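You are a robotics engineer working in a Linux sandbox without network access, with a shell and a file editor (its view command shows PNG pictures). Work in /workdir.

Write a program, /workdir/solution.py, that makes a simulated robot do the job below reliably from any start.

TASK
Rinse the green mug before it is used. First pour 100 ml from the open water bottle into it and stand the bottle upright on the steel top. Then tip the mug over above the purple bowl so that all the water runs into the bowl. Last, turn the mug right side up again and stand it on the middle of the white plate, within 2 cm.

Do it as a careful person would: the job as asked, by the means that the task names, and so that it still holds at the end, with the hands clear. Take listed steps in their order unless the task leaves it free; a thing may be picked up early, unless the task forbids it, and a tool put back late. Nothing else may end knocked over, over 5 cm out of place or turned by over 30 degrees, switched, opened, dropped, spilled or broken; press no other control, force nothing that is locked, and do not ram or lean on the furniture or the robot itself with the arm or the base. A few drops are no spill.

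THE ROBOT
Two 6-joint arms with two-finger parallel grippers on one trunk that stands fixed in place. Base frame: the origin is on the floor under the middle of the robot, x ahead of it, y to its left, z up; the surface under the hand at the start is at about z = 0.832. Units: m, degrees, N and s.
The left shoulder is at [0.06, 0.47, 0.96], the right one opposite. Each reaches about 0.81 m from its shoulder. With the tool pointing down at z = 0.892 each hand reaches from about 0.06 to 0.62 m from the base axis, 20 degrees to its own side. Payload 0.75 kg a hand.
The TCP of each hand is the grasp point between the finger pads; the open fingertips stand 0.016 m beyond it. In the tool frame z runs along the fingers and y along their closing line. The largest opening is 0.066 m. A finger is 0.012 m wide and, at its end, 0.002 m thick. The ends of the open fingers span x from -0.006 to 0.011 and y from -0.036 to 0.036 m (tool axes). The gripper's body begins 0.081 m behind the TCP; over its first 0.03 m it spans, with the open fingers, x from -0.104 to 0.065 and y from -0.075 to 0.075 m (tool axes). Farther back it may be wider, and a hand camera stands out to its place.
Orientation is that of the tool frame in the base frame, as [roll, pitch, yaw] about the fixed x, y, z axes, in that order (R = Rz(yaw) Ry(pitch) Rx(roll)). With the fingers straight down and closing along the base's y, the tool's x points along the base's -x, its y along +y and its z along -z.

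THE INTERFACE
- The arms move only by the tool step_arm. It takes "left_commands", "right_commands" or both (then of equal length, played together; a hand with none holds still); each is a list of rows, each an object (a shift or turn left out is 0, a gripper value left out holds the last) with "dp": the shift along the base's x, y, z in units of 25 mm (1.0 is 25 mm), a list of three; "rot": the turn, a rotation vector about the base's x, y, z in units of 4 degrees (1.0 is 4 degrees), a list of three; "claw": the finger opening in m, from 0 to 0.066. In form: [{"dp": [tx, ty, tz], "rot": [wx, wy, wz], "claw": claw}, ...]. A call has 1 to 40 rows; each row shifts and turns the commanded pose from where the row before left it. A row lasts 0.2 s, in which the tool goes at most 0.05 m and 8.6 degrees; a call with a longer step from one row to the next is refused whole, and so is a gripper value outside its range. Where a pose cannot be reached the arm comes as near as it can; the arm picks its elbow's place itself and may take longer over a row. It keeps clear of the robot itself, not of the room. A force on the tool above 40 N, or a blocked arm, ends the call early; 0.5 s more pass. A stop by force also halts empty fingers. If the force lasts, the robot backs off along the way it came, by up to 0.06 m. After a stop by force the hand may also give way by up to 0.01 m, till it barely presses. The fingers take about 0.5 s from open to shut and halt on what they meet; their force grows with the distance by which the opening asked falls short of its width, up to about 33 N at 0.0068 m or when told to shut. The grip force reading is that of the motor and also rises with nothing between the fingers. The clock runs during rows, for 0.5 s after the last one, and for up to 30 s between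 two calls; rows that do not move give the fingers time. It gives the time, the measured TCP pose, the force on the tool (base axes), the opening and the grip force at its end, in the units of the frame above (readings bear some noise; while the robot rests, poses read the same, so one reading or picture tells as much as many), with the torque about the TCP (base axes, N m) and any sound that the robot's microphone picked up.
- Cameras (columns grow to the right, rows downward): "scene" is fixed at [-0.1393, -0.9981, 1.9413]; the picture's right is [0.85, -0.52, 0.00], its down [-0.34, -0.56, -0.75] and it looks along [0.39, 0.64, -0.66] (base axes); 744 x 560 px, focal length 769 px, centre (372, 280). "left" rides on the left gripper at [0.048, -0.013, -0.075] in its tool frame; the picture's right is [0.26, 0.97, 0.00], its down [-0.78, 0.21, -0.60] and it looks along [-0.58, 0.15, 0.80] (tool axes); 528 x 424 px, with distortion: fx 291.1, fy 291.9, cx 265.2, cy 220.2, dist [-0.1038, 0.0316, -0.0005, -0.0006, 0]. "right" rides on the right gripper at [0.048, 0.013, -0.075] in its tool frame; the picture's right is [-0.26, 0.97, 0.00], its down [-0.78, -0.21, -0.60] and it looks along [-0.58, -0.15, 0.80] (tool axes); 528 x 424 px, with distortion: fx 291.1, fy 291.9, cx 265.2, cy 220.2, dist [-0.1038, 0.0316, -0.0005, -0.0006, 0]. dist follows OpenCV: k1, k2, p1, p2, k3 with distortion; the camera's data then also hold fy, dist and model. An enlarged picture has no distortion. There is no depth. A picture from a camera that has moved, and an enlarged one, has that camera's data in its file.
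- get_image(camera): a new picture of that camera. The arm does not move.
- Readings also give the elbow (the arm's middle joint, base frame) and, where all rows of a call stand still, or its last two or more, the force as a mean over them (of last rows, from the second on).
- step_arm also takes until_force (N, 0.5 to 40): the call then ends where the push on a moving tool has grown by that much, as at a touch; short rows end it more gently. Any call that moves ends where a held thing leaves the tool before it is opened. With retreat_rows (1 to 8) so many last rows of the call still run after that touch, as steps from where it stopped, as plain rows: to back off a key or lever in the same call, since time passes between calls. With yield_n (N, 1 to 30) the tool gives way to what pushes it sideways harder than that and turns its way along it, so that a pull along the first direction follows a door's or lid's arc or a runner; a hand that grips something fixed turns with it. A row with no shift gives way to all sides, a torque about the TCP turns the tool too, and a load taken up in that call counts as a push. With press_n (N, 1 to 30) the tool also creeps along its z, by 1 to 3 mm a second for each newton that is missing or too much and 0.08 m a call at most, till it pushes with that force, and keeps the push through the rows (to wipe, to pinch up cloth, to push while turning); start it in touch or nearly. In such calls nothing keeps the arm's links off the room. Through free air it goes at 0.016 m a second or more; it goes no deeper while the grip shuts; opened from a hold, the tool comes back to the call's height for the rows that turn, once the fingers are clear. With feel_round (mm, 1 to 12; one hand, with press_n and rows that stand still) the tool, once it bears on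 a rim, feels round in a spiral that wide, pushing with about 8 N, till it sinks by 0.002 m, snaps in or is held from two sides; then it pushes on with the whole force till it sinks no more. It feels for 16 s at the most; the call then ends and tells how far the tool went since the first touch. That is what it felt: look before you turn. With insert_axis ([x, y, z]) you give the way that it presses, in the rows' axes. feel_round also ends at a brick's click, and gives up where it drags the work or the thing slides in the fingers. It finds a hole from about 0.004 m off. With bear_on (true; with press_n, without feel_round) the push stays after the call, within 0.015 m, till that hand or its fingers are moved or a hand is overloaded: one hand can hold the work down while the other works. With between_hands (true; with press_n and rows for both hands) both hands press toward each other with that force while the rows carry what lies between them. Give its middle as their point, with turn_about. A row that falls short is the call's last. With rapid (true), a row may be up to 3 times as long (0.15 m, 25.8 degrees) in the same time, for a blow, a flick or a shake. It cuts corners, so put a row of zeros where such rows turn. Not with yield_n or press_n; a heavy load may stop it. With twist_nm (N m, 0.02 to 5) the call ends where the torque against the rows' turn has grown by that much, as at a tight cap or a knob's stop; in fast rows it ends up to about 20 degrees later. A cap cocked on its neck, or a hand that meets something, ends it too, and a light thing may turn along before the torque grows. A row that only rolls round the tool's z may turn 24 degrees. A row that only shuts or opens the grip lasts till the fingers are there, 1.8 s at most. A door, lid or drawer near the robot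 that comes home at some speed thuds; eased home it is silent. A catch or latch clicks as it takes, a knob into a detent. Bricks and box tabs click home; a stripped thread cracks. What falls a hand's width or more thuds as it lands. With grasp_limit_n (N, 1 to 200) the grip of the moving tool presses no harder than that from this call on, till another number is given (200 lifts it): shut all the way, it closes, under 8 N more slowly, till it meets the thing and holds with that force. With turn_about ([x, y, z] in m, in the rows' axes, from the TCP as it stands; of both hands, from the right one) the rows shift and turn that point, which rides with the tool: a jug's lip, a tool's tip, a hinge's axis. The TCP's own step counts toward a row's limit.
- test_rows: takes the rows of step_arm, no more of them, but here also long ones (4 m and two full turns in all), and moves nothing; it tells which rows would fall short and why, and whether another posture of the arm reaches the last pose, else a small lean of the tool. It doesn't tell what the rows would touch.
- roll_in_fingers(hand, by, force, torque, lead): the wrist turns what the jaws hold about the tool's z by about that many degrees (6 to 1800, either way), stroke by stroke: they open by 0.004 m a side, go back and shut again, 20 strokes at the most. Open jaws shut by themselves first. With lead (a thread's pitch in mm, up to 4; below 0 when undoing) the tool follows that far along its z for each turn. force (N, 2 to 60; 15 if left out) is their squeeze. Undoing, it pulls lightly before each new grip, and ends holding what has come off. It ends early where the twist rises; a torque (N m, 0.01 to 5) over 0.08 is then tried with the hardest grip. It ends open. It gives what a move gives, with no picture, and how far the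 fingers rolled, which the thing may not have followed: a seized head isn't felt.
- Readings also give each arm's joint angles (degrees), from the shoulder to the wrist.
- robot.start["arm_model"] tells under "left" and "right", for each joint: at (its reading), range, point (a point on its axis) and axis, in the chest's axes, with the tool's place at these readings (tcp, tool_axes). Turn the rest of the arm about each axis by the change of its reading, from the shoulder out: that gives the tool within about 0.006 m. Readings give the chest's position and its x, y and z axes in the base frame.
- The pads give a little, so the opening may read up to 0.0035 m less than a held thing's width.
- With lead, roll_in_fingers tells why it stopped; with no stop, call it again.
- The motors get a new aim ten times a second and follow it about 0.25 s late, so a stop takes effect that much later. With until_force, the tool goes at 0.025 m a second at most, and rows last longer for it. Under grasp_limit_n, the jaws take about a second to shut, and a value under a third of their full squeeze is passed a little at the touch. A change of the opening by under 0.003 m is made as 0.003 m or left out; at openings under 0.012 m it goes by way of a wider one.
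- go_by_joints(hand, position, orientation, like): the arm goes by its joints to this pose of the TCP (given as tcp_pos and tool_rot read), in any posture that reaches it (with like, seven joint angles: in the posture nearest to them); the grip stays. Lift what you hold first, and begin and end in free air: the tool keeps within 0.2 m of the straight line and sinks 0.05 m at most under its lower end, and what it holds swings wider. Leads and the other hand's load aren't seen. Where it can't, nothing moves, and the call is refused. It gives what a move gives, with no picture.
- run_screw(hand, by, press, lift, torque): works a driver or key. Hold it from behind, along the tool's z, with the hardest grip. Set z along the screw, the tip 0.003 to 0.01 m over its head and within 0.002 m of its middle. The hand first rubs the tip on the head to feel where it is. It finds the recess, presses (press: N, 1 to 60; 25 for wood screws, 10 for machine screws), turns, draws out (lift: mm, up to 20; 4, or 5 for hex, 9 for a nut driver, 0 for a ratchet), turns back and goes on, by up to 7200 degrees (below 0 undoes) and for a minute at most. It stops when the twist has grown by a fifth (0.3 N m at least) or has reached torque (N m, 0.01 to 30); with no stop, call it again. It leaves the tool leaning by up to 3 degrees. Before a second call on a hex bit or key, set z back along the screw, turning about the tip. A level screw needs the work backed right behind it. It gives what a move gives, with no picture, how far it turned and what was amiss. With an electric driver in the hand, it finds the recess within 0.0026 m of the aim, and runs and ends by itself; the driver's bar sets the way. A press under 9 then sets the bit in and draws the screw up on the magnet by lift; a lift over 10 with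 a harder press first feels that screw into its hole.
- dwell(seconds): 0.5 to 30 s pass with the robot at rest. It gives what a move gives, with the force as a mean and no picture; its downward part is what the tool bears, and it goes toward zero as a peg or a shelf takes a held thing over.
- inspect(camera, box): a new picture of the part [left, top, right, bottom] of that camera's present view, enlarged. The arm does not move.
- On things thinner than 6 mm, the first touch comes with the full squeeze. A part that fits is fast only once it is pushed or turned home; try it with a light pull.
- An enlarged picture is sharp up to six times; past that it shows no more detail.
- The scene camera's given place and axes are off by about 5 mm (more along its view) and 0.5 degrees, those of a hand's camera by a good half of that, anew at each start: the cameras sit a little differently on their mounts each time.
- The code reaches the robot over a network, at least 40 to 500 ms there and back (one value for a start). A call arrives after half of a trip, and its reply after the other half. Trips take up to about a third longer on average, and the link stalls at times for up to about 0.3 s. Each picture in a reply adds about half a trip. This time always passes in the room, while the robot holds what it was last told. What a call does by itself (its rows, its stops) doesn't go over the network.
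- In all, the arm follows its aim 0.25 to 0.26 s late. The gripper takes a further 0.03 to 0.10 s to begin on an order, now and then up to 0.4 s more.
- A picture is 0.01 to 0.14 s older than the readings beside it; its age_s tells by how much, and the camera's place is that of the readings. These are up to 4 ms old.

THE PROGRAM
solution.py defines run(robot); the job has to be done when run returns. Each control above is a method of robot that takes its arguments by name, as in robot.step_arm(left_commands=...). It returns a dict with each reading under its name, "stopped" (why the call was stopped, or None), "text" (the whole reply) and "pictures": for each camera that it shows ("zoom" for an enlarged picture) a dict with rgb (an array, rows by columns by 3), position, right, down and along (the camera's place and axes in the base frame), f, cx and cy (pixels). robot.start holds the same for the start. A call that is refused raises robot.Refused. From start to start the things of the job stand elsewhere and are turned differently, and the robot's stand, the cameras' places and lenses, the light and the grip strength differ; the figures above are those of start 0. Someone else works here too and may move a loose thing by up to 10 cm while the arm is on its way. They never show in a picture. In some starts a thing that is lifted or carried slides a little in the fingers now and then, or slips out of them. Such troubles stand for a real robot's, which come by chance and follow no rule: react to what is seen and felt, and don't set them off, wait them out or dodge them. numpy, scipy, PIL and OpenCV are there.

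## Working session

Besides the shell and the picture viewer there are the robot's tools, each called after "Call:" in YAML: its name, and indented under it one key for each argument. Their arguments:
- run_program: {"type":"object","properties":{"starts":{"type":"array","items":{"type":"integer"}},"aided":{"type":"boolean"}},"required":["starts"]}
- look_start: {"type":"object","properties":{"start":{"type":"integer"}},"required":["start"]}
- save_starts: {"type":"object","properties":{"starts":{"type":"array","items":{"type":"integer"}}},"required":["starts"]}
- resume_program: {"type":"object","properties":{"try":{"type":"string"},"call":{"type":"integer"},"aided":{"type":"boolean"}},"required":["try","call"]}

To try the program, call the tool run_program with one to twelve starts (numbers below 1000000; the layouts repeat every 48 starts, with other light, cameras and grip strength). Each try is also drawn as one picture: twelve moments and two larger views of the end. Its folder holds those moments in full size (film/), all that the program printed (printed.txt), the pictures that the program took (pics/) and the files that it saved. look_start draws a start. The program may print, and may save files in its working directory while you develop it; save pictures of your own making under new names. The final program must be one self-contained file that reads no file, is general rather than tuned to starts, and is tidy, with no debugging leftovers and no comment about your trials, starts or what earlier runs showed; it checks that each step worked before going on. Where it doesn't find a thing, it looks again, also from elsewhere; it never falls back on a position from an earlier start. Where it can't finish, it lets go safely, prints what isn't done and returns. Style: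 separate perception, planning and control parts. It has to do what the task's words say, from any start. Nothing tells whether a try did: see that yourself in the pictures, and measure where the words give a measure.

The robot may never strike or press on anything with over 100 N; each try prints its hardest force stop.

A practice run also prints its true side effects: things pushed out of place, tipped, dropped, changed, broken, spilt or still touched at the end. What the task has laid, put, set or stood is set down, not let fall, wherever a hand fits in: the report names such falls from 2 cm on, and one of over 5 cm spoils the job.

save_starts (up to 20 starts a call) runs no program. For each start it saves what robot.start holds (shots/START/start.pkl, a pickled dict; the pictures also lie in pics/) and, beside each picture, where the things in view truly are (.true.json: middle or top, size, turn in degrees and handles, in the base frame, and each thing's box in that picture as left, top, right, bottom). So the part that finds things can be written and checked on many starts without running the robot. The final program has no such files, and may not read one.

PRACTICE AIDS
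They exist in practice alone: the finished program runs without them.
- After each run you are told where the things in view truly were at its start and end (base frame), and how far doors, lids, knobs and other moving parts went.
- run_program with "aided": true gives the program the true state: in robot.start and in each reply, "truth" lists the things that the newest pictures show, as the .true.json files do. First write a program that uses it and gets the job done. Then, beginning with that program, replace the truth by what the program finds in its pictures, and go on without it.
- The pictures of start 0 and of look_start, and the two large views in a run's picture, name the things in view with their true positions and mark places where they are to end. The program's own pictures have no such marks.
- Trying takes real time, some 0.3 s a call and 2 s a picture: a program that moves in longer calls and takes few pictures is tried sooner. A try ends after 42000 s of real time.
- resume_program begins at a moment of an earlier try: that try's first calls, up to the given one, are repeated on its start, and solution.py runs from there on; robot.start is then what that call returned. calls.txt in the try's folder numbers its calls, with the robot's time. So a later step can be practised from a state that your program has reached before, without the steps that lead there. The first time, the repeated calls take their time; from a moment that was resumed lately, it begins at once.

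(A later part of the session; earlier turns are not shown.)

View /workdir/dev/m1.png

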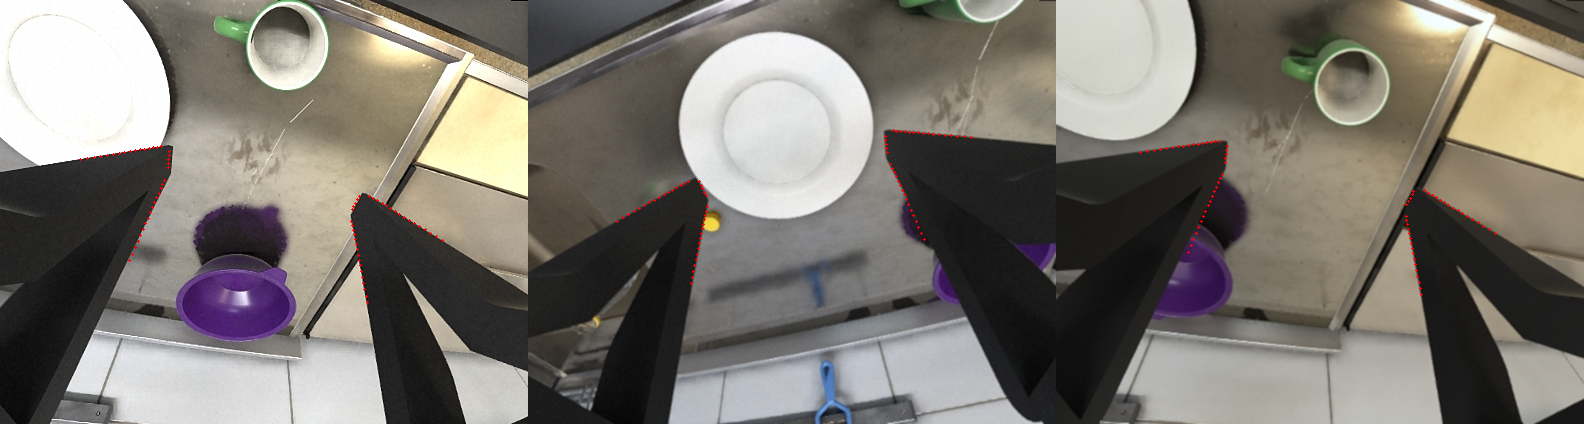

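```bash
cd /workdir; ls; ls dev src runs; cat src/a_head.py; cat src/c_view.py
```

```text
dev
pics
runs
shots
solution.py
src
start0
dev:
e1.py
e2.py
e3.py
e4.py
lib0.py
m1.png
m1.py
m2.png
m2.py
m3.py
mont.py
summ.py
tools.py

runs:
002_start1
005_start7
006_start7
007_start7
008_start7
009_start7
010_start7
011_start7

src:
a_head.py
c_view.py
"""Rinse the green mug: pour 100 ml from the bottle into it, empty it into the purple
bowl and stand it on the middle of the white plate.

The file has four parts: geometry and models, perception, planning, and control.
Lengths are in metres and angles in degrees, in the robot's base frame.
"""
from collections import namedtuple
from functools import cached_property

import cv2
import numpy as np
from scipy.spatial.transform import Rotation

# ======================================================================================
# Geometry and models
# ======================================================================================

UP = np.array([0.0, 0.0, 1.0])
TOP_Z = 0.832                                    # height of the steel top


def unit(v):
    return v / np.linalg.norm(v, axis=-1, keepdims=True)


def heading(azimuth):
    """Level unit vector(s) at this azimuth."""
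    a = np.radians(azimuth)
    return np.stack([np.cos(a), np.sin(a), np.zeros_like(a)], axis=-1)


def azimuth_of(v):
    return float(np.degrees(np.arctan2(v[1], v[0])))


def wrap(angle):
    return (angle + 180.0) % 360.0 - 180.0


def level_distance(a, b):
    return float(np.hypot(a[0] - b[0], a[1] - b[1]))


def from_rotvec(vector):
    return cv2.Rodrigues(np.radians(np.asarray(vector, float)))[0]


def to_rotvec(matrix):
    return Rotation.from_matrix(matrix).as_rotvec(degrees=True)


def rot_y(angle):
    c, s = np.cos(np.radians(angle)), np.sin(np.radians(angle))
    return np.array([[c, 0.0, s], [0.0, 1.0, 0.0], [-s, 0.0, c]])


def rot_z(angle):
    c, s = np.cos(np.radians(angle)), np.sin(np.radians(angle))
    return np.array([[c, -s, 0.0], [s, c, 0.0], [0.0, 0.0, 1.0]])


class Pose:
    """A rigid placement: rotation matrix R and position p."""

    def __init__(self, R=np.eye(3), p=(0.0, 0.0, 0.0)):
        self.R, self.p = np.asarray(R, float), np.asarray(p, float)

    def __matmul__(self, other):
        return Pose(self.R @ other.R, self.R @ other.p + self.p)

    def __call__(self, points):
        return np.asarray(points, float) @ self.R.T + self.p

    def inverse(self):
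        return Pose(self.R.T, -self.R.T @ self.p)

    def shifted(self, shift):
        return Pose(self.R, self.p + shift)

    def turned(self, rotvec, pivot):
        turn = from_rotvec(rotvec)
        return Pose(turn @ self.R, pivot + turn @ (self.p - pivot))

    def toward(self, other, share):
        turn = from_rotvec(share * to_rotvec(other.R @ self.R.T))
        return Pose(turn @ self.R, self.p + share * (other.p - self.p))

    def gap(self, other):
        """Distance and angle to another pose."""
        return np.linalg.norm(other.p - self.p), np.linalg.norm(to_rotvec(other.R @ self.R.T))

    @property
    def axis(self):
        return self.R[:, 2]

    @property
    def tilt(self):
        return float(np.degrees(np.arccos(np.clip(self.R[2, 2], -1.0, 1.0))))

    @property
    def yaw(self):
        return azimuth_of(self.R[:, 0])


def standing(place, yaw=0.0, z=TOP_Z):
    """Pose of a thing that stands upright; a thing's origin is the middle of its foot."""
    return Pose(rot_z(yaw), [place[0], place[1], z])


def circle(radius, height, angles):
    return radius * heading(np.asarray(angles, float)) + height * UP

# ======================================================================================
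# Perception: pictures and edge fitting
# ======================================================================================

class View:
    """One picture with its camera, and the colour maps that the finders use."""

    def __init__(self, picture, correction=Pose(), hidden=()):
        self.rgb = np.asarray(picture["rgb"], np.float32)
        axes = np.column_stack([picture["right"], picture["down"], picture["along"]])
        self.camera = correction @ Pose(Rotation.from_matrix(axes).as_matrix(), picture["position"])
        self.focal = np.array([picture["f"], picture.get("fy", picture["f"])], float)
        self.centre = np.array([picture["cx"], picture["cy"]], float)
        self.distortion = picture.get("dist")
        self.size = np.array(self.rgb.shape[1::-1])
        self.hidden = hidden                     # point sets whose hulls block the sight

    def project(self, points):
        local = (np.asarray(points, float) - self.camera.p) @ self.camera.R
        xy = local[..., :2] / np.maximum(local[..., 2:], 1e-3)
        if self.distortion is not None:
            k1, k2, p1, p2, _ = self.distortion
            x, y = xy[..., 0], xy[..., 1]
            r2 = np.minimum(x * x + y * y, 2.0)
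            tangential = np.stack([2 * p1 * x * y + p2 * (r2 + 2 * x * x),
                                   2 * p2 * x * y + p1 * (r2 + 2 * y * y)], axis=-1)
            xy = xy * (1 + k1 * r2 + k2 * r2 * r2)[..., None] + np.clip(tangential, -0.01, 0.01)
        return self.centre + self.focal * xy

    def pixels_per_metre(self, point):
        return self.focal[0] / max((point - self.camera.p) @ self.camera.axis, 0.02)

    def sample(self, image, uv):
        """Values of a map at picture places of any array shape."""
        flat = np.clip(uv, -10, 2000).reshape(-1, 2).astype(np.float32) - 0.5
        padded = np.pad(flat, ((0, -len(flat) % 512), (0, 0))).reshape(-1, 512, 2)
        values = cv2.remap(image, padded, None, cv2.INTER_LINEAR, borderMode=cv2.BORDER_REPLICATE)
        return values.reshape(-1, *image.shape[2:])[:len(flat)].reshape(*uv.shape[:-1], *image.shape[2:])

    def shows(self, uv):
        return self.sample(self.free, uv) > 0.5

    @cached_property
    def free(self):
        """1 where the picture shows the room, 0 at its border and behind the robot."""
        free = np.zeros(self.rgb.shape[:2], np.float32)
        free[2:-2, 2:-2] = 1.0
        for points in self.hidden:
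            ahead = points[(points - self.camera.p) @ self.camera.axis > 0.005]
            if len(ahead) >= 3:
                hull = cv2.convexHull(np.clip(self.project(ahead), -9000, 9000).astype(np.int32))
                cv2.fillConvexPoly(free, hull, 0.0)
        return free

    @cached_property
    def smooth(self):
        return cv2.GaussianBlur(self.rgb, (0, 0), 0.8)

    @cached_property
    def log(self):
        return np.log(self.smooth + 10.0)

    @cached_property
    def light(self):
        return self.log.mean(axis=2)

    @cached_property
    def green(self):
        return self.log[..., 1] - 0.5 * (self.log[..., 0] + self.log[..., 2])


Edge = namedtuple("Edge", "points outward image strength")
Edge.__doc__ = """Model points on an edge, points just outside it, the map in which the value falls
on the way out, and the fall that counts as a full edge."""

Fit = namedtuple("Fit", "value support spread")
Fit.__doc__ = """A fitted value, the share of the expected edge that was found on it, and the
standard deviations of the fitted parameters."""


def edge_offsets(view, edge, reach):
    """For each point of an edge: its place, the normal, the offset to the best fall, its weight."""
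    uv = view.project(edge.points)
    along = np.gradient(uv, axis=0)
    normal = unit(np.stack([along[:, 1], -along[:, 0]], axis=1) + 1e-9)
    normal *= np.where(np.sum(normal * (view.project(edge.outward) - uv), axis=1) < 0, -1.0, 1.0)[:, None]
    steps = np.arange(-np.ceil(reach) - 2, np.ceil(reach) + 2.1, 0.5)
    profile = view.sample(edge.image, uv[:, None] + steps[:, None] * normal[:, None])
    fall = (profile[:, :-6] - profile[:, 6:]) / edge.strength
    steps = steps[3:-3]
    best = np.argmax((np.minimum(fall, 1.0) + 0.2 * fall)[:, 1:-1] * (1 - 0.3 * (steps[1:-1] / steps[-1]) ** 2), axis=1) + 1
    before, peak, after = (fall[np.arange(len(uv)), best + k] for k in (-1, 0, 1))
    offset = steps[best] + 0.5 * np.clip(0.5 * (before - after) / np.minimum(before - 2 * peak + after, -1e-6), -1, 1)
    seen = view.shows(uv) & view.shows(uv + offset[:, None] * normal)
    return uv, normal, offset, np.clip(1.5 * peak - 0.5, 0.0, 1.0) * seen, seen


def fit_edges(view, edges_at, start, sigma, reaches, noise=0.6):
    """Adjust parameters until the edges `edges_at(parameters)` lie on those of the picture.

    `sigma` tells how far each parameter may be from `start`, `reaches` how many pixels are
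    searched in each round.
    """
    start, sigma = np.asarray(start, float), np.asarray(sigma, float)
    x = start.copy()

    def places(parameters):
        return view.project(np.concatenate([edge.points for edge in edges_at(parameters)]))

    for reach in reaches:
        found = [edge_offsets(view, edge, reach) for edge in edges_at(x)]
        uv, normal, offset, weight, seen = (np.concatenate(part) for part in zip(*found))
        jacobian = np.stack([np.sum((places(x + 0.01 * step) - uv) * normal, axis=1) / 0.01
                             for step in np.diag(sigma)], axis=1)
        change = np.zeros(len(x))
        for width in np.geomspace(max(reach, 1.5), max(0.25 * reach, 1.2), 6):
            trust = weight / (1 + ((offset - jacobian @ change) / width) ** 2) ** 2 / (4 * noise ** 2)
            information = jacobian.T @ (jacobian * trust[:, None]) + np.eye(len(x))
            change = np.linalg.solve(information, jacobian.T @ (trust * offset) - (x - start) / sigma)
        x = x + change * sigma
    on_edge = weight * (np.abs(offset - jacobian @ change) < 3 * noise)
    support = on_edge.sum() / max(seen.sum(), 0.35 * len(seen))
    return Fit(x, float(support), sigma * np.sqrt(np.diag(np.linalg.inv(information))))
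```

```bash
cd /workdir; cat dev/lib0.py; cat dev/tools.py; cat dev/mont.py
```

```text
import numpy as np, cv2, pickle
from scipy.spatial.transform import Rotation as Rot
np.set_printoptions(precision=4,suppress=True,linewidth=200)
SIGN={'left':-1.0,'right':1.0}
SHOULDER={'left':np.array([0.06,0.47,0.96]),'right':np.array([0.06,-0.47,0.96])}
L1,L2,L3,OFF=0.3059,0.300,0.1997,11.31
LO=np.array([-175,-104,2,-175,-105,-175.]);HI=np.array([175,70,178,175,126,175.])
def rot(axis,deg): 
    a=np.array(axis,float); return Rot.from_rotvec(a/np.linalg.norm(a)*np.radians(deg)).as_matrix()
def rz(d): return rot([0,0,1],d)
def ry(d): return rot([0,1,0],d)
def fk(side,q):
    s=SIGN[side]; B=rz(s*q[0]); F=B@ry(q[1]+q[2])
    W=SHOULDER[side]+B@ry(q[1]+OFF)@[0,0,L1]+F@[0,0,L2]
    R=F@rz(s*q[3])@ry(q[4])@rz(s*q[5])
    return R,W+L3*R[:,2]
def ik(side,R,p):
    s=SIGN[side]; w=p-L3*R[:,2]-SHOULDER[side]; d=np.linalg.norm(w)
    if d>L1+L2-1e-4 or d<0.05: return []
    az=np.degrees(np.arctan2(w[1],w[0])); el=np.degrees(np.arctan2(np.hypot(w[0],w[1]),w[2]))
    a=np.degrees(np.arccos((L1**2+d*d-L2**2)/(2*L1*d))); b=180-np.degrees(np.arccos((L1**2+L2**2-d*d)/(2*L1*L2)))
    q2=el-a-OFF; q3=b+OFF
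    M=(rz(az)@ry(q2+q3)).T@R; out=[]
    for sg in(1,-1):
        q5=sg*np.degrees(np.arccos(np.clip(M[2,2],-1,1)))
        q4=np.degrees(np.arctan2(sg*M[1,2],sg*M[0,2])); q6=np.degrees(np.arctan2(sg*M[2,1],-sg*M[2,0]))
        out.append(np.array([s*az,q2,q3,s*q4,q5,s*q6]))
    return out
def aim(az,pitch,cam_up=False):
    R=rz(az)@ry(90+pitch)
    return R@rz(180) if cam_up else R
def pose_of(r,side):
    return Rot.from_euler('xyz',r[side+'_tool_rot'],degrees=True).as_matrix(),np.array(r[side+'_tcp_pos'])
def joints_of(r,side):
    q=r[side+'_joint angles']; return np.array(q[:2]+q[3:])
def rv(R): return np.degrees(Rot.from_matrix(R).as_rotvec())
def truth(r): return {t['name'].split()[-1]:t for t in r['truth']}
class Arm:
    def __init__(s,robot,side):
        s.robot=robot;s.side=side;s.r=robot.start;s.R,s.p=pose_of(s.r,side)
    def rows(s,poses,claw=None):
        rows=[];R,p=s.R,s.p
        for R2,p2 in poses:
            row={'dp':list(map(float,(p2-p)/0.025)),'rot':list(map(float,rv(R2@R.T)/4))}
            if claw is not None: row['claw']=claw
            rows.append(row);R,p=R2,p2
        return rows
    def play(s,poses,claw=None,**kw):
        for i in range(0,len(poses),40):
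            c=poses[i:i+40]
            s.r=s.robot.step_arm(**{s.side+'_commands':s.rows(c,claw)},**kw); s.R,s.p=c[-1]
            if s.r['stopped']: print('STOP',s.r['stopped']); break
        return s.r
    def line(s,R,p,v=0.02,w=6,claw=None,**kw):
        p=np.array(p,float); d=rv(R@s.R.T); n=int(max(1,np.ceil(np.linalg.norm(p-s.p)/v),np.ceil(np.linalg.norm(d)/w)))
        return s.play([(Rot.from_rotvec(np.radians(d)*k/n).as_matrix()@s.R,s.p+(p-s.p)*k/n) for k in range(1,n+1)],claw,**kw)
    def joint_move(s,q,**kw):
        q0=joints_of(s.r,s.side); n=2
        while True:
            P=[fk(s.side,q0+(q-q0)*k/n) for k in range(0,n+1)]
            if all(np.linalg.norm(a[1]-b[1])<0.03 and np.linalg.norm(rv(a[0]@b[0].T))<7 for a,b in zip(P,P[1:])): break
            n+=1
        return s.play(P,**kw)
    def show(s,tag=''):
        R,p=pose_of(s.r,s.side)
        print(tag,s.side,'t',s.r['time_s'],'p',p,'err mm',np.round((p-s.p)*1e3,1),'deg',np.round(rv(R@s.R.T),1),'q',joints_of(s.r,s.side),'F',s.r[s.side+'_ft_force'],'T',s.r[s.side+'_ft_torque'],'w',s.r[s.side+'_width'],s.r[s.side+'_grip_force'])
def best(side,R,p,near):
    c=[q for q in ik(side,R,np.array(p)) if (q>LO).all() and (q<HI).all()]
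    return min(c,key=lambda q:np.abs(q-near).sum()) if c else None
def project(cam,P):
    d=np.atleast_2d(P)-cam['position']; z=d@cam['along']; x=d@cam['right']/z; y=d@cam['down']/z
    if 'dist' in cam:
        k1,k2,p1,p2,k3=cam['dist']; r2=x*x+y*y; g=1+k1*r2+k2*r2*r2+k3*r2**3
        x,y=x*g+2*p1*x*y+p2*(r2+2*x*x),y*g+p1*(r2+2*y*y)+2*p2*x*y
    return np.stack([cam['cx']+cam['f']*x,cam['cy']+cam.get('fy',cam['f'])*y],1)
def zoom_at(robot,cam,name,P,h):
    u,v=project(cam,P)[0]; H,W=cam['rgb'].shape[:2]
    return robot.inspect(camera=name,box=[int(max(0,u-h)),int(max(0,v-h)),int(min(W,u+h)),int(min(H,v+h))])['pictures']['zoom']
def hd(a): return np.array([np.cos(np.radians(a)),np.sin(np.radians(a)),0])
up=np.array([0,0,1.])
def tr(robot,*names):
    r=robot.get_image(camera='scene'); T=truth(r)
    for n in names: print('   truth',{k:v for k,v in T.get(n,{}).items() if k not in('size','box')})
    return T
def settle(a,R,p,n=2):
    for k in range(n):
        Rm,pm=pose_of(a.r,a.side); a.line(R@Rm.T@a.R,a.p+(p-pm))
def goj(a,q):
    R,p=fk(a.side,q)
    a.r=a.robot.go_by_joints(hand=a.side,position=list(map(float,p)),orientation=list(map(float,Rot.from_matrix(R).as_euler('xyz',degrees=True))),like=list(map(float,np.insert(q,2,0))))
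    a.R,a.p=R,p
CAM={'left':np.array([0.048,-0.013,-0.075]),'right':np.array([0.048,0.013,-0.075])}
def view_pose(side,target,az,el,dist,cam_up=True,off=25):
    R=aim(az,el-off if cam_up else el+off,cam_up)
    c=np.array(target)-dist*(np.cos(np.radians(el))*hd(az)-np.sin(np.radians(el))*up)
    return R,c-R@CAM[side]
import json,cv2,numpy as np,sys
sys.path.insert(0,'/workdir/dev')
from lib0 import project
from mont import montage
def load(f):
    c=json.load(open(f[:-4]+'.json')); c={k:(np.array(v) if isinstance(v,list) else v) for k,v in c.items()}
    c['rgb']=cv2.imread(f)[:,:,::-1].copy(); return c
def facing(c,foot,hw=0.05,z0=-0.02,z1=0.23,res=0.00025):
    foot=np.array(foot,float); d=foot-c['position']; d[2]=0; d/=np.linalg.norm(d); s=np.array([d[1],-d[0],0])
    U,Z=np.meshgrid(np.arange(-hw,hw,res),np.arange(z1,z0,-res))
    P=foot+U[...,None]*s+Z[...,None]*np.array([0,0,1.]); uv=project(c,P.reshape(-1,3)).reshape(*U.shape,2).astype(np.float32)
    im=cv2.remap(c['rgb'][:,:,::-1].copy(),uv[...,0]-.5,uv[...,1]-.5,cv2.INTER_CUBIC)
    for z in np.arange(0,z1,0.01):
        v=int((z1-z)/res); cv2.line(im,(0,v),(25,v),(0,0,255),1); cv2.line(im,(im.shape[1]-25,v),(im.shape[1],v),(0,0,255),1);cv2.putText(im,'%d'%round(z*1000),(2,v-2),0,0.4,(0,255,255),1)
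    for u in np.arange(-hw,hw,0.01):
        for z in np.arange(0,z1,0.01): cv2.circle(im,(int(round((u+hw)/res)),int((z1-z)/res)),1,(0,0,255),-1)
    return im
import sys,cv2,numpy as np
def montage(ims,cols,scale=1.0):
    ims=[cv2.resize(i,None,fx=scale,fy=scale,interpolation=cv2.INTER_AREA) if scale!=1 else i for i in ims]
    h=max(i.shape[0] for i in ims); w=max(i.shape[1] for i in ims)
    rows=(len(ims)+cols-1)//cols
    out=np.zeros((rows*h,cols*w,3),np.uint8)
    for k,i in enumerate(ims):
        out[k//cols*h:k//cols*h+i.shape[0],k%cols*w:k%cols*w+i.shape[1]]=i
    return out
if __name__=='__main__':
    out,cols,scale=sys.argv[1],int(sys.argv[2]),float(sys.argv[3])
    ims=[]
    for f in sys.argv[4:]:
        i=cv2.imread(f); cv2.putText(i,f[-32:],(4,16),0,0.55,(0,0,255),2); ims.append(i)
    cv2.imwrite(out,montage(ims,cols,scale))
```

```bash
cd /workdir; cat dev/m2.py; cat dev/m3.py; cat dev/e4.py; cat shots/7/pics/000_scene.true.json
```

```text
import sys; sys.path.insert(0,'dev')
exec(open('src/a_head.py').read()); exec(open('src/c_view.py').read())
from tools import load,montage
from scipy.optimize import least_squares
np.set_printoptions(precision=3,suppress=True,linewidth=200)
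def mk(x,P0): return Pose(from_rotvec([x[3],x[4],0])@P0.R,P0.p+x[:3]*1e-3)
def edges(v,P,S,kind):
    rw,hw,rb,rf,hf,ht=S*1e-3; RT=0.039
    a=np.arange(0,360,4.); cam=P.inverse()(v.camera.p); d=np.hypot(*cam[:2]); out=[]; az=azimuth_of(cam)
    if not hasattr(v,'gd'): v.gd=(v.smooth[...,1]-.5*(v.smooth[...,0]+v.smooth[...,2])); v.rb=.5*(v.smooth[...,0]+v.smooth[...,2])
    if 'r' in kind: out.append(Edge(P(circle(rw,hw,a)),P(circle(rw+.001,hw,a)),v.rb,30))
    if 's' in kind:
        h=np.linspace(0.012,0.088,30)[:,None]; r=rb+(RT-rb)*h/0.092
        for s in(1,-1):
            t=az+s*np.degrees(np.arccos((.038+(cam[2]-.05)*(RT-rb)/.092)/d))
            if abs(wrap(t))<50: continue
            out.append(Edge(P(r*heading([t])+h*UP),P((r+.001)*heading([t])+h*UP),v.gd,10))
    if 'b' in kind:
        t=az+np.linspace(-50,50,25); out.append(Edge(P(circle(rb-.001,0.0008,t)),P(circle(rb-.001,0.0,t)),v.smooth[...,1].copy(),8))
    if 't' in kind:
        t=az+np.linspace(-70,70,25)+(180 if cam[2]>.095 else 0); out.append(Edge(P(circle(RT-.0015,0.095,t)),P(circle(RT-.0015,0.096,t)),v.gd,10))
    if 'o' in kind:
        a=np.arange(30,330,4.); out.append(Edge(P(circle(RT,.093,a)),P(circle(.04,.093,a)),v.gd,8))
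    return out
R='runs/011_start7/pics/'
D=[(R+'003_zoom.png',[-.006,0.0097,0.006,0,0],'ro'),(R+'006_zoom.png',[-.002,0.009,0,-3,1],'rsb'),(R+'011_zoom.png',[-.002,0.027,-0.006,0,1],'rsb'),(R+'014_zoom.png',[0.005,0.040,-0.002,0,0],'sbt')]
V=[View(load(d[0])) for d in D]; P0=standing([0.449,0.295],-90)
X=np.array([[*np.array(d[1][:3])*1e3,*d[1][3:]] for d in D],float); S=np.array([37.3,94.6,37.5,33,5,95.])
for reach in(12,8,6,4,3,3,3):
    obs=[]
    for v,x,d in zip(V,X,D):
        f=[edge_offsets(v,e,reach) for e in edges(v,mk(x,P0),S,d[2])]; uv,n,o,w,_=(np.concatenate(p) for p in zip(*f)); obs.append((uv+o[:,None]*n,n,w))
    def res(z,full=False):
        S_=z[:6]; r=[]
        for k,(v,d,(t,n,w)) in enumerate(zip(V,D,obs)):
            uv=v.project(np.concatenate([e.points for e in edges(v,mk(z[6+5*k:11+5*k],P0),S_,d[2])]))
            r.append(((uv-t)*n).sum(1)*w)
        if full: return r
        return np.concatenate(r+[(S_-[37.3,94.6,37.5,33,5,95])/[3,.5,3,1,1,1]*.3,z[6:].reshape(-1,5)[:,3:].ravel()/10])
    z=least_squares(res,np.r_[S,X.ravel()],loss='cauchy',f_scale=max(.7,reach/4)).x; S=z[:6]; X=z[6:].reshape(-1,5)
print(S,X,[np.median(np.abs(r)) for r in res(z,True)],[np.mean(np.abs(r)>1.5) for r in res(z,True)])
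def plane(v,P,o,a,b,ra,rb,res=0.0002):
    U,V=np.meshgrid(np.arange(*ra,res),np.arange(rb[1],rb[0],-res))
    im=v.sample(v.rgb,v.project(P(np.array(o)+U[...,None]*np.array(a)+V[...,None]*np.array(b))))[:,:,::-1].astype(np.uint8).copy()
    for u in np.arange(-0.1,0.12,0.01):
        for w in np.arange(-0.1,0.12,0.01): cv2.circle(im,(int(round((u-ra[0])/res)),int(round((rb[1]-w)/res))),2 if abs(u)<1e-6 or abs(w)<1e-6 else 1,(0,0,255),-1)
    return im
a=plane(V[3],mk(X[3],P0),[0,0,0],[1,0,0],[0,0,1],(-0.005,0.09),(-0.005,0.1))
b=plane(V[0],mk(X[0],P0),[0,0,0.005],[1,0,0],[0,1,0],(-0.05,0.05),(-0.05,0.05))
c=plane(V[1],mk(X[1],P0),[0,0,0.005],[1,0,0],[0,1,0],(-0.05,0.05),(-0.05,0.05))
cv2.imwrite('dev/m1.png',montage([a,b,c],3))
import sys,pickle; sys.path.insert(0,'dev')
exec(open('src/a_head.py').read()); exec(open('src/c_view.py').read())
from tools import load,montage
from scipy.optimize import least_squares
np.set_printoptions(precision=2,suppress=True,linewidth=200)
def toolpose(r,s): return Pose(Rotation.from_euler('xyz',r[s+'_tool_rot'],degrees=True).as_matrix(),r[s+'_tcp_pos'])
D=[]
for s in range(0,60):
    r=pickle.load(open(f'shots/{s}/start.pkl','rb'))
    for side in('left','right'):
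        v=View(r['pictures'][side],toolpose(r,side).inverse()); v.light; v.free
        for k in('rgb','smooth','log'): 
            if s>1: del v.__dict__[k]
        D.append((v,r[side+'_width']))
print(D[0][0].camera.p*1e3,D[2][0].camera.p*1e3,D[1][0].camera.p*1e3)
def back(v,uv,y):
    from scipy.optimize import fsolve
    z=fsolve(lambda z:v.project([z[0],y,z[1]])-uv,[0,0.01]); return np.array([z[0],abs(y)-.033,z[1]])*1e3
v=D[0][0]
print(back(v,[170,133],-.033),back(v,[176,165],-.033),back(v,[45,400],-.033),back(v,[362,183],.033),back(v,[355,205],.033),back(v,[392,400],.033))
def edges(v,w,S,x):
    A,A2,B,B2=S.reshape(4,3)*1e-3; out=[]
    for s in(1,-1):
        f=lambda P:(P+[0,w/2,0])*[1,s,1]-x*1e-3
        for P,Q,n,t0,t1,o in((A,A2,16,.12,1,[0,0,.002]),(A*[1,0,1],B,5,.2,.8,[0,-.002,0]),(B,B2,16,.1,1,[0,-.002,0])):
            L=P+np.linspace(t0,t1,n)[:,None]*(Q-P); out.append(Edge(f(L),f(L+o),-v.light,0.35))
    return out
S=np.array([[9,1,14],[20,14,-15],[-1,0,14],[-14,0,-20.]]).ravel(); X=np.zeros((len(D),3))
for reach in(25,16,10,6,4,3):
    obs=[]
    for k,(v,w) in enumerate(D):
        X[k]=fit_edges(v,lambda x:edges(v,w,S,x),[0,0,0],[2.5]*3,(reach,) if reach>20 else (16,8,4),noise=max(.6,reach/6)).value
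        f=[edge_offsets(v,e,reach) for e in edges(v,w,S,X[k])]; uv,n,o,wt,_=(np.concatenate(p) for p in zip(*f)); obs.append((uv+o[:,None]*n,n,wt))
    X-=np.median(X,0)*(reach>20)+X.mean(0)*(reach<20)
    def full(z): return np.array([z[0],z[1],z[2],z[3],z[4],-15,z[5],0,z[6],z[7],0,-20])
    def res(z):
        return np.concatenate([((v.project(np.concatenate([e.points for e in edges(v,w,full(z),x)]))-t)*n).sum(1)*wt for (v,w),x,(t,n,wt) in zip(D[::2]+D[1::2],np.r_[X[::2],X[1::2]],obs[::2]+obs[1::2])])
    r=least_squares(res,S[[0,1,2,3,4,6,8,9]],loss='cauchy',f_scale=max(.7,reach/4),max_nfev=6); S=full(r.x); print(reach,S,np.median(np.abs(r.fun)),X.std(0))
F=[fit_edges(v,lambda x:edges(v,w,S,x),[0,0,0],[2.5]*3,(20,12,6,3),noise=.8) for v,w in D]
print(np.array([f.support for f in F]).round(1)); X=np.array([f.value for f in F]); print(X[::2].mean(0),X[1::2].mean(0),X.std(0),np.abs(X).max(0),F[0].spread)
ims=[]
for k in range(3):
    v,w=D[k]; im=v.rgb[:,:,::-1].astype(np.uint8).copy()
    for e in edges(v,w,S,X[k]):
        for u in v.project(e.points): cv2.circle(im,(int(u[0]),int(u[1])),1,(0,0,255),-1)
    ims.append(im)
cv2.imwrite('dev/m1.png',montage(ims,3))
def run(robot):
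    T=truth(robot.start); Ll=Arm(robot,'left'); m=np.array(T['mug']['centre']); log=[]
    def go(R,p):
        q=best('left',R,p,joints_of(Ll.r,'left')); print(q); Ll.joint_move(q); Ll.show()
    def shot(P,h):
        c=robot.get_image(camera='left')['pictures']['left']; zoom_at(robot,c,'left',P,h)
    R=aim(0,90); go(R,np.array([m[0],m[1]-0.015,1.15])-R@CAM['left']+[0,0,0.0]) if 0 else None
    go(*view_pose('left',m,-10,88,0.26,False,20)); shot(m-[0,0.015,0],100)
    go(*view_pose('left',m,-10,60,0.22,False,25)); shot(m,100)
    R,p=view_pose('left',m,0,25,0.24,False,35); go(R,p+0.05*up); go(R,p); shot(m-[0,0.015,0],90)
    R,p=view_pose('left',m,0,3,0.22,False,45); go(R,p); shot(m-[0,0.015,0],95)
    Ll.line(R,p+0.15*up)
    rng=np.random.default_rng(0)
    for base in ([0.35,0.3,1.05],[0.55,0.1,1.0]):
        R=aim(-40,40); go(R,np.array(base)); q0=best('left',R,np.array(base),joints_of(Ll.r,'left'))
        for s in (3,1,1,-1,-1,-1,-1,-1,-1,-3,1,1,1,1,1,1):
            q0=q0+s*np.array([1,-0.7,-0.7,1,1,1])*0.7; Ll.line(*fk('left',q0)); print(s,np.round(joints_of(Ll.r,'left')-q0,1),Ll.r['left_ft_force'])
    Ll.line(Ll.R,Ll.p+0.05*up); Ll.show(); Ll.line(Ll.R,Ll.p-0.06*up,v=0.005,until_force=3); Ll.show(); print(Ll.r['text'][:200])
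    Ll.line(Ll.R,Ll.p); Ll.show()
    for w in (0.066,0.04,0.012,0.0):
        Ll.line(Ll.R,Ll.p,claw=w); Ll.show(); robot.get_image(camera='left')
{"time_s": 0.0, "things": [{"name": "sparkling water bottle", "centre": [0.439, -0.342, 0.938], "size": [0.064, 0.064, 0.213], "yaw": 85.0, "tilt": 0, "foot_top_z": [0.832, 1.045], "box": [327, 130, 359, 230]}, {"name": "mug", "centre": [0.449, 0.295, 0.879], "size": [0.116, 0.078, 0.095], "yaw": -90.0, "tilt": 0, "foot_top_z": [0.832, 0.927], "handles": [[0.449, 0.241, 0.887]], "box": [398, 407, 460, 504]}, {"name": "steel draining top", "top": [0.54, -0.01, 0.832], "size": [0.76, 0.62], "yaw": -90.0}, {"name": "purple mixing bowl", "centre": [0.723, 0.259, 0.879], "size": [0.24, 0.216, 0.095], "yaw": 9.0, "tilt": 0, "foot_top_z": [0.832, 0.927], "box": [116, 379, 308, 528]}, {"name": "dinner plate", "centre": [0.468, -0.03, 0.844], "size": [0.27, 0.266, 0.025], "yaw": -90.0, "tilt": 0, "foot_top_z": [0.832, 0.857], "box": [285, 262, 437, 365]}, {"name": "lid", "centre": [0.48, -0.25, 0.838], "size": [0.032, 0.032, 0.013], "yaw": -90.0, "tilt": 0, "foot_top_z": [0.832, 0.845], "box": [326, 240, 341, 254]}]}
```

View /workdir/start0/pics/000_scene.png

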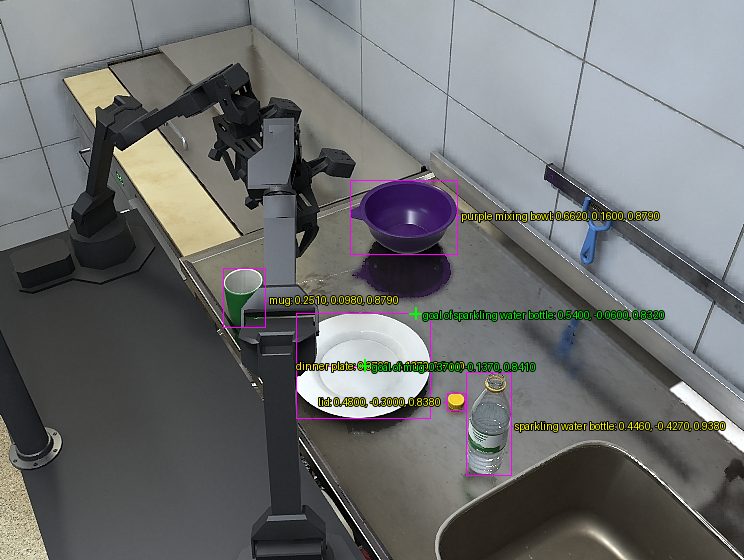

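```bash
cd /workdir; python3 dev/mont.py dev/m1.png 4 0.5 $(for s in 1 2 3 4 5 6 8 9 10 11 12 13; do echo shots/$s/pics/000_scene.png; done); ls runs/011_start7 runs/011_start7/pics | head -60
```

```text
runs/011_start7:
calls.txt
film
film.png
pics
printed.txt
solution.py

runs/011_start7/pics:
000_left.json
000_left.png
000_right.json
000_right.png
000_scene.json
000_scene.png
002_left.json
002_left.png
003_zoom.json
003_zoom.png
005_left.json
005_left.png
006_zoom.json
006_zoom.png
010_left.json
010_left.png
011_zoom.json
011_zoom.png
013_left.json
013_left.png
014_zoom.json
014_zoom.png
062_left.json
062_left.png
064_left.json
064_left.png
066_left.json
066_left.png
068_left.json
068_left.png
```

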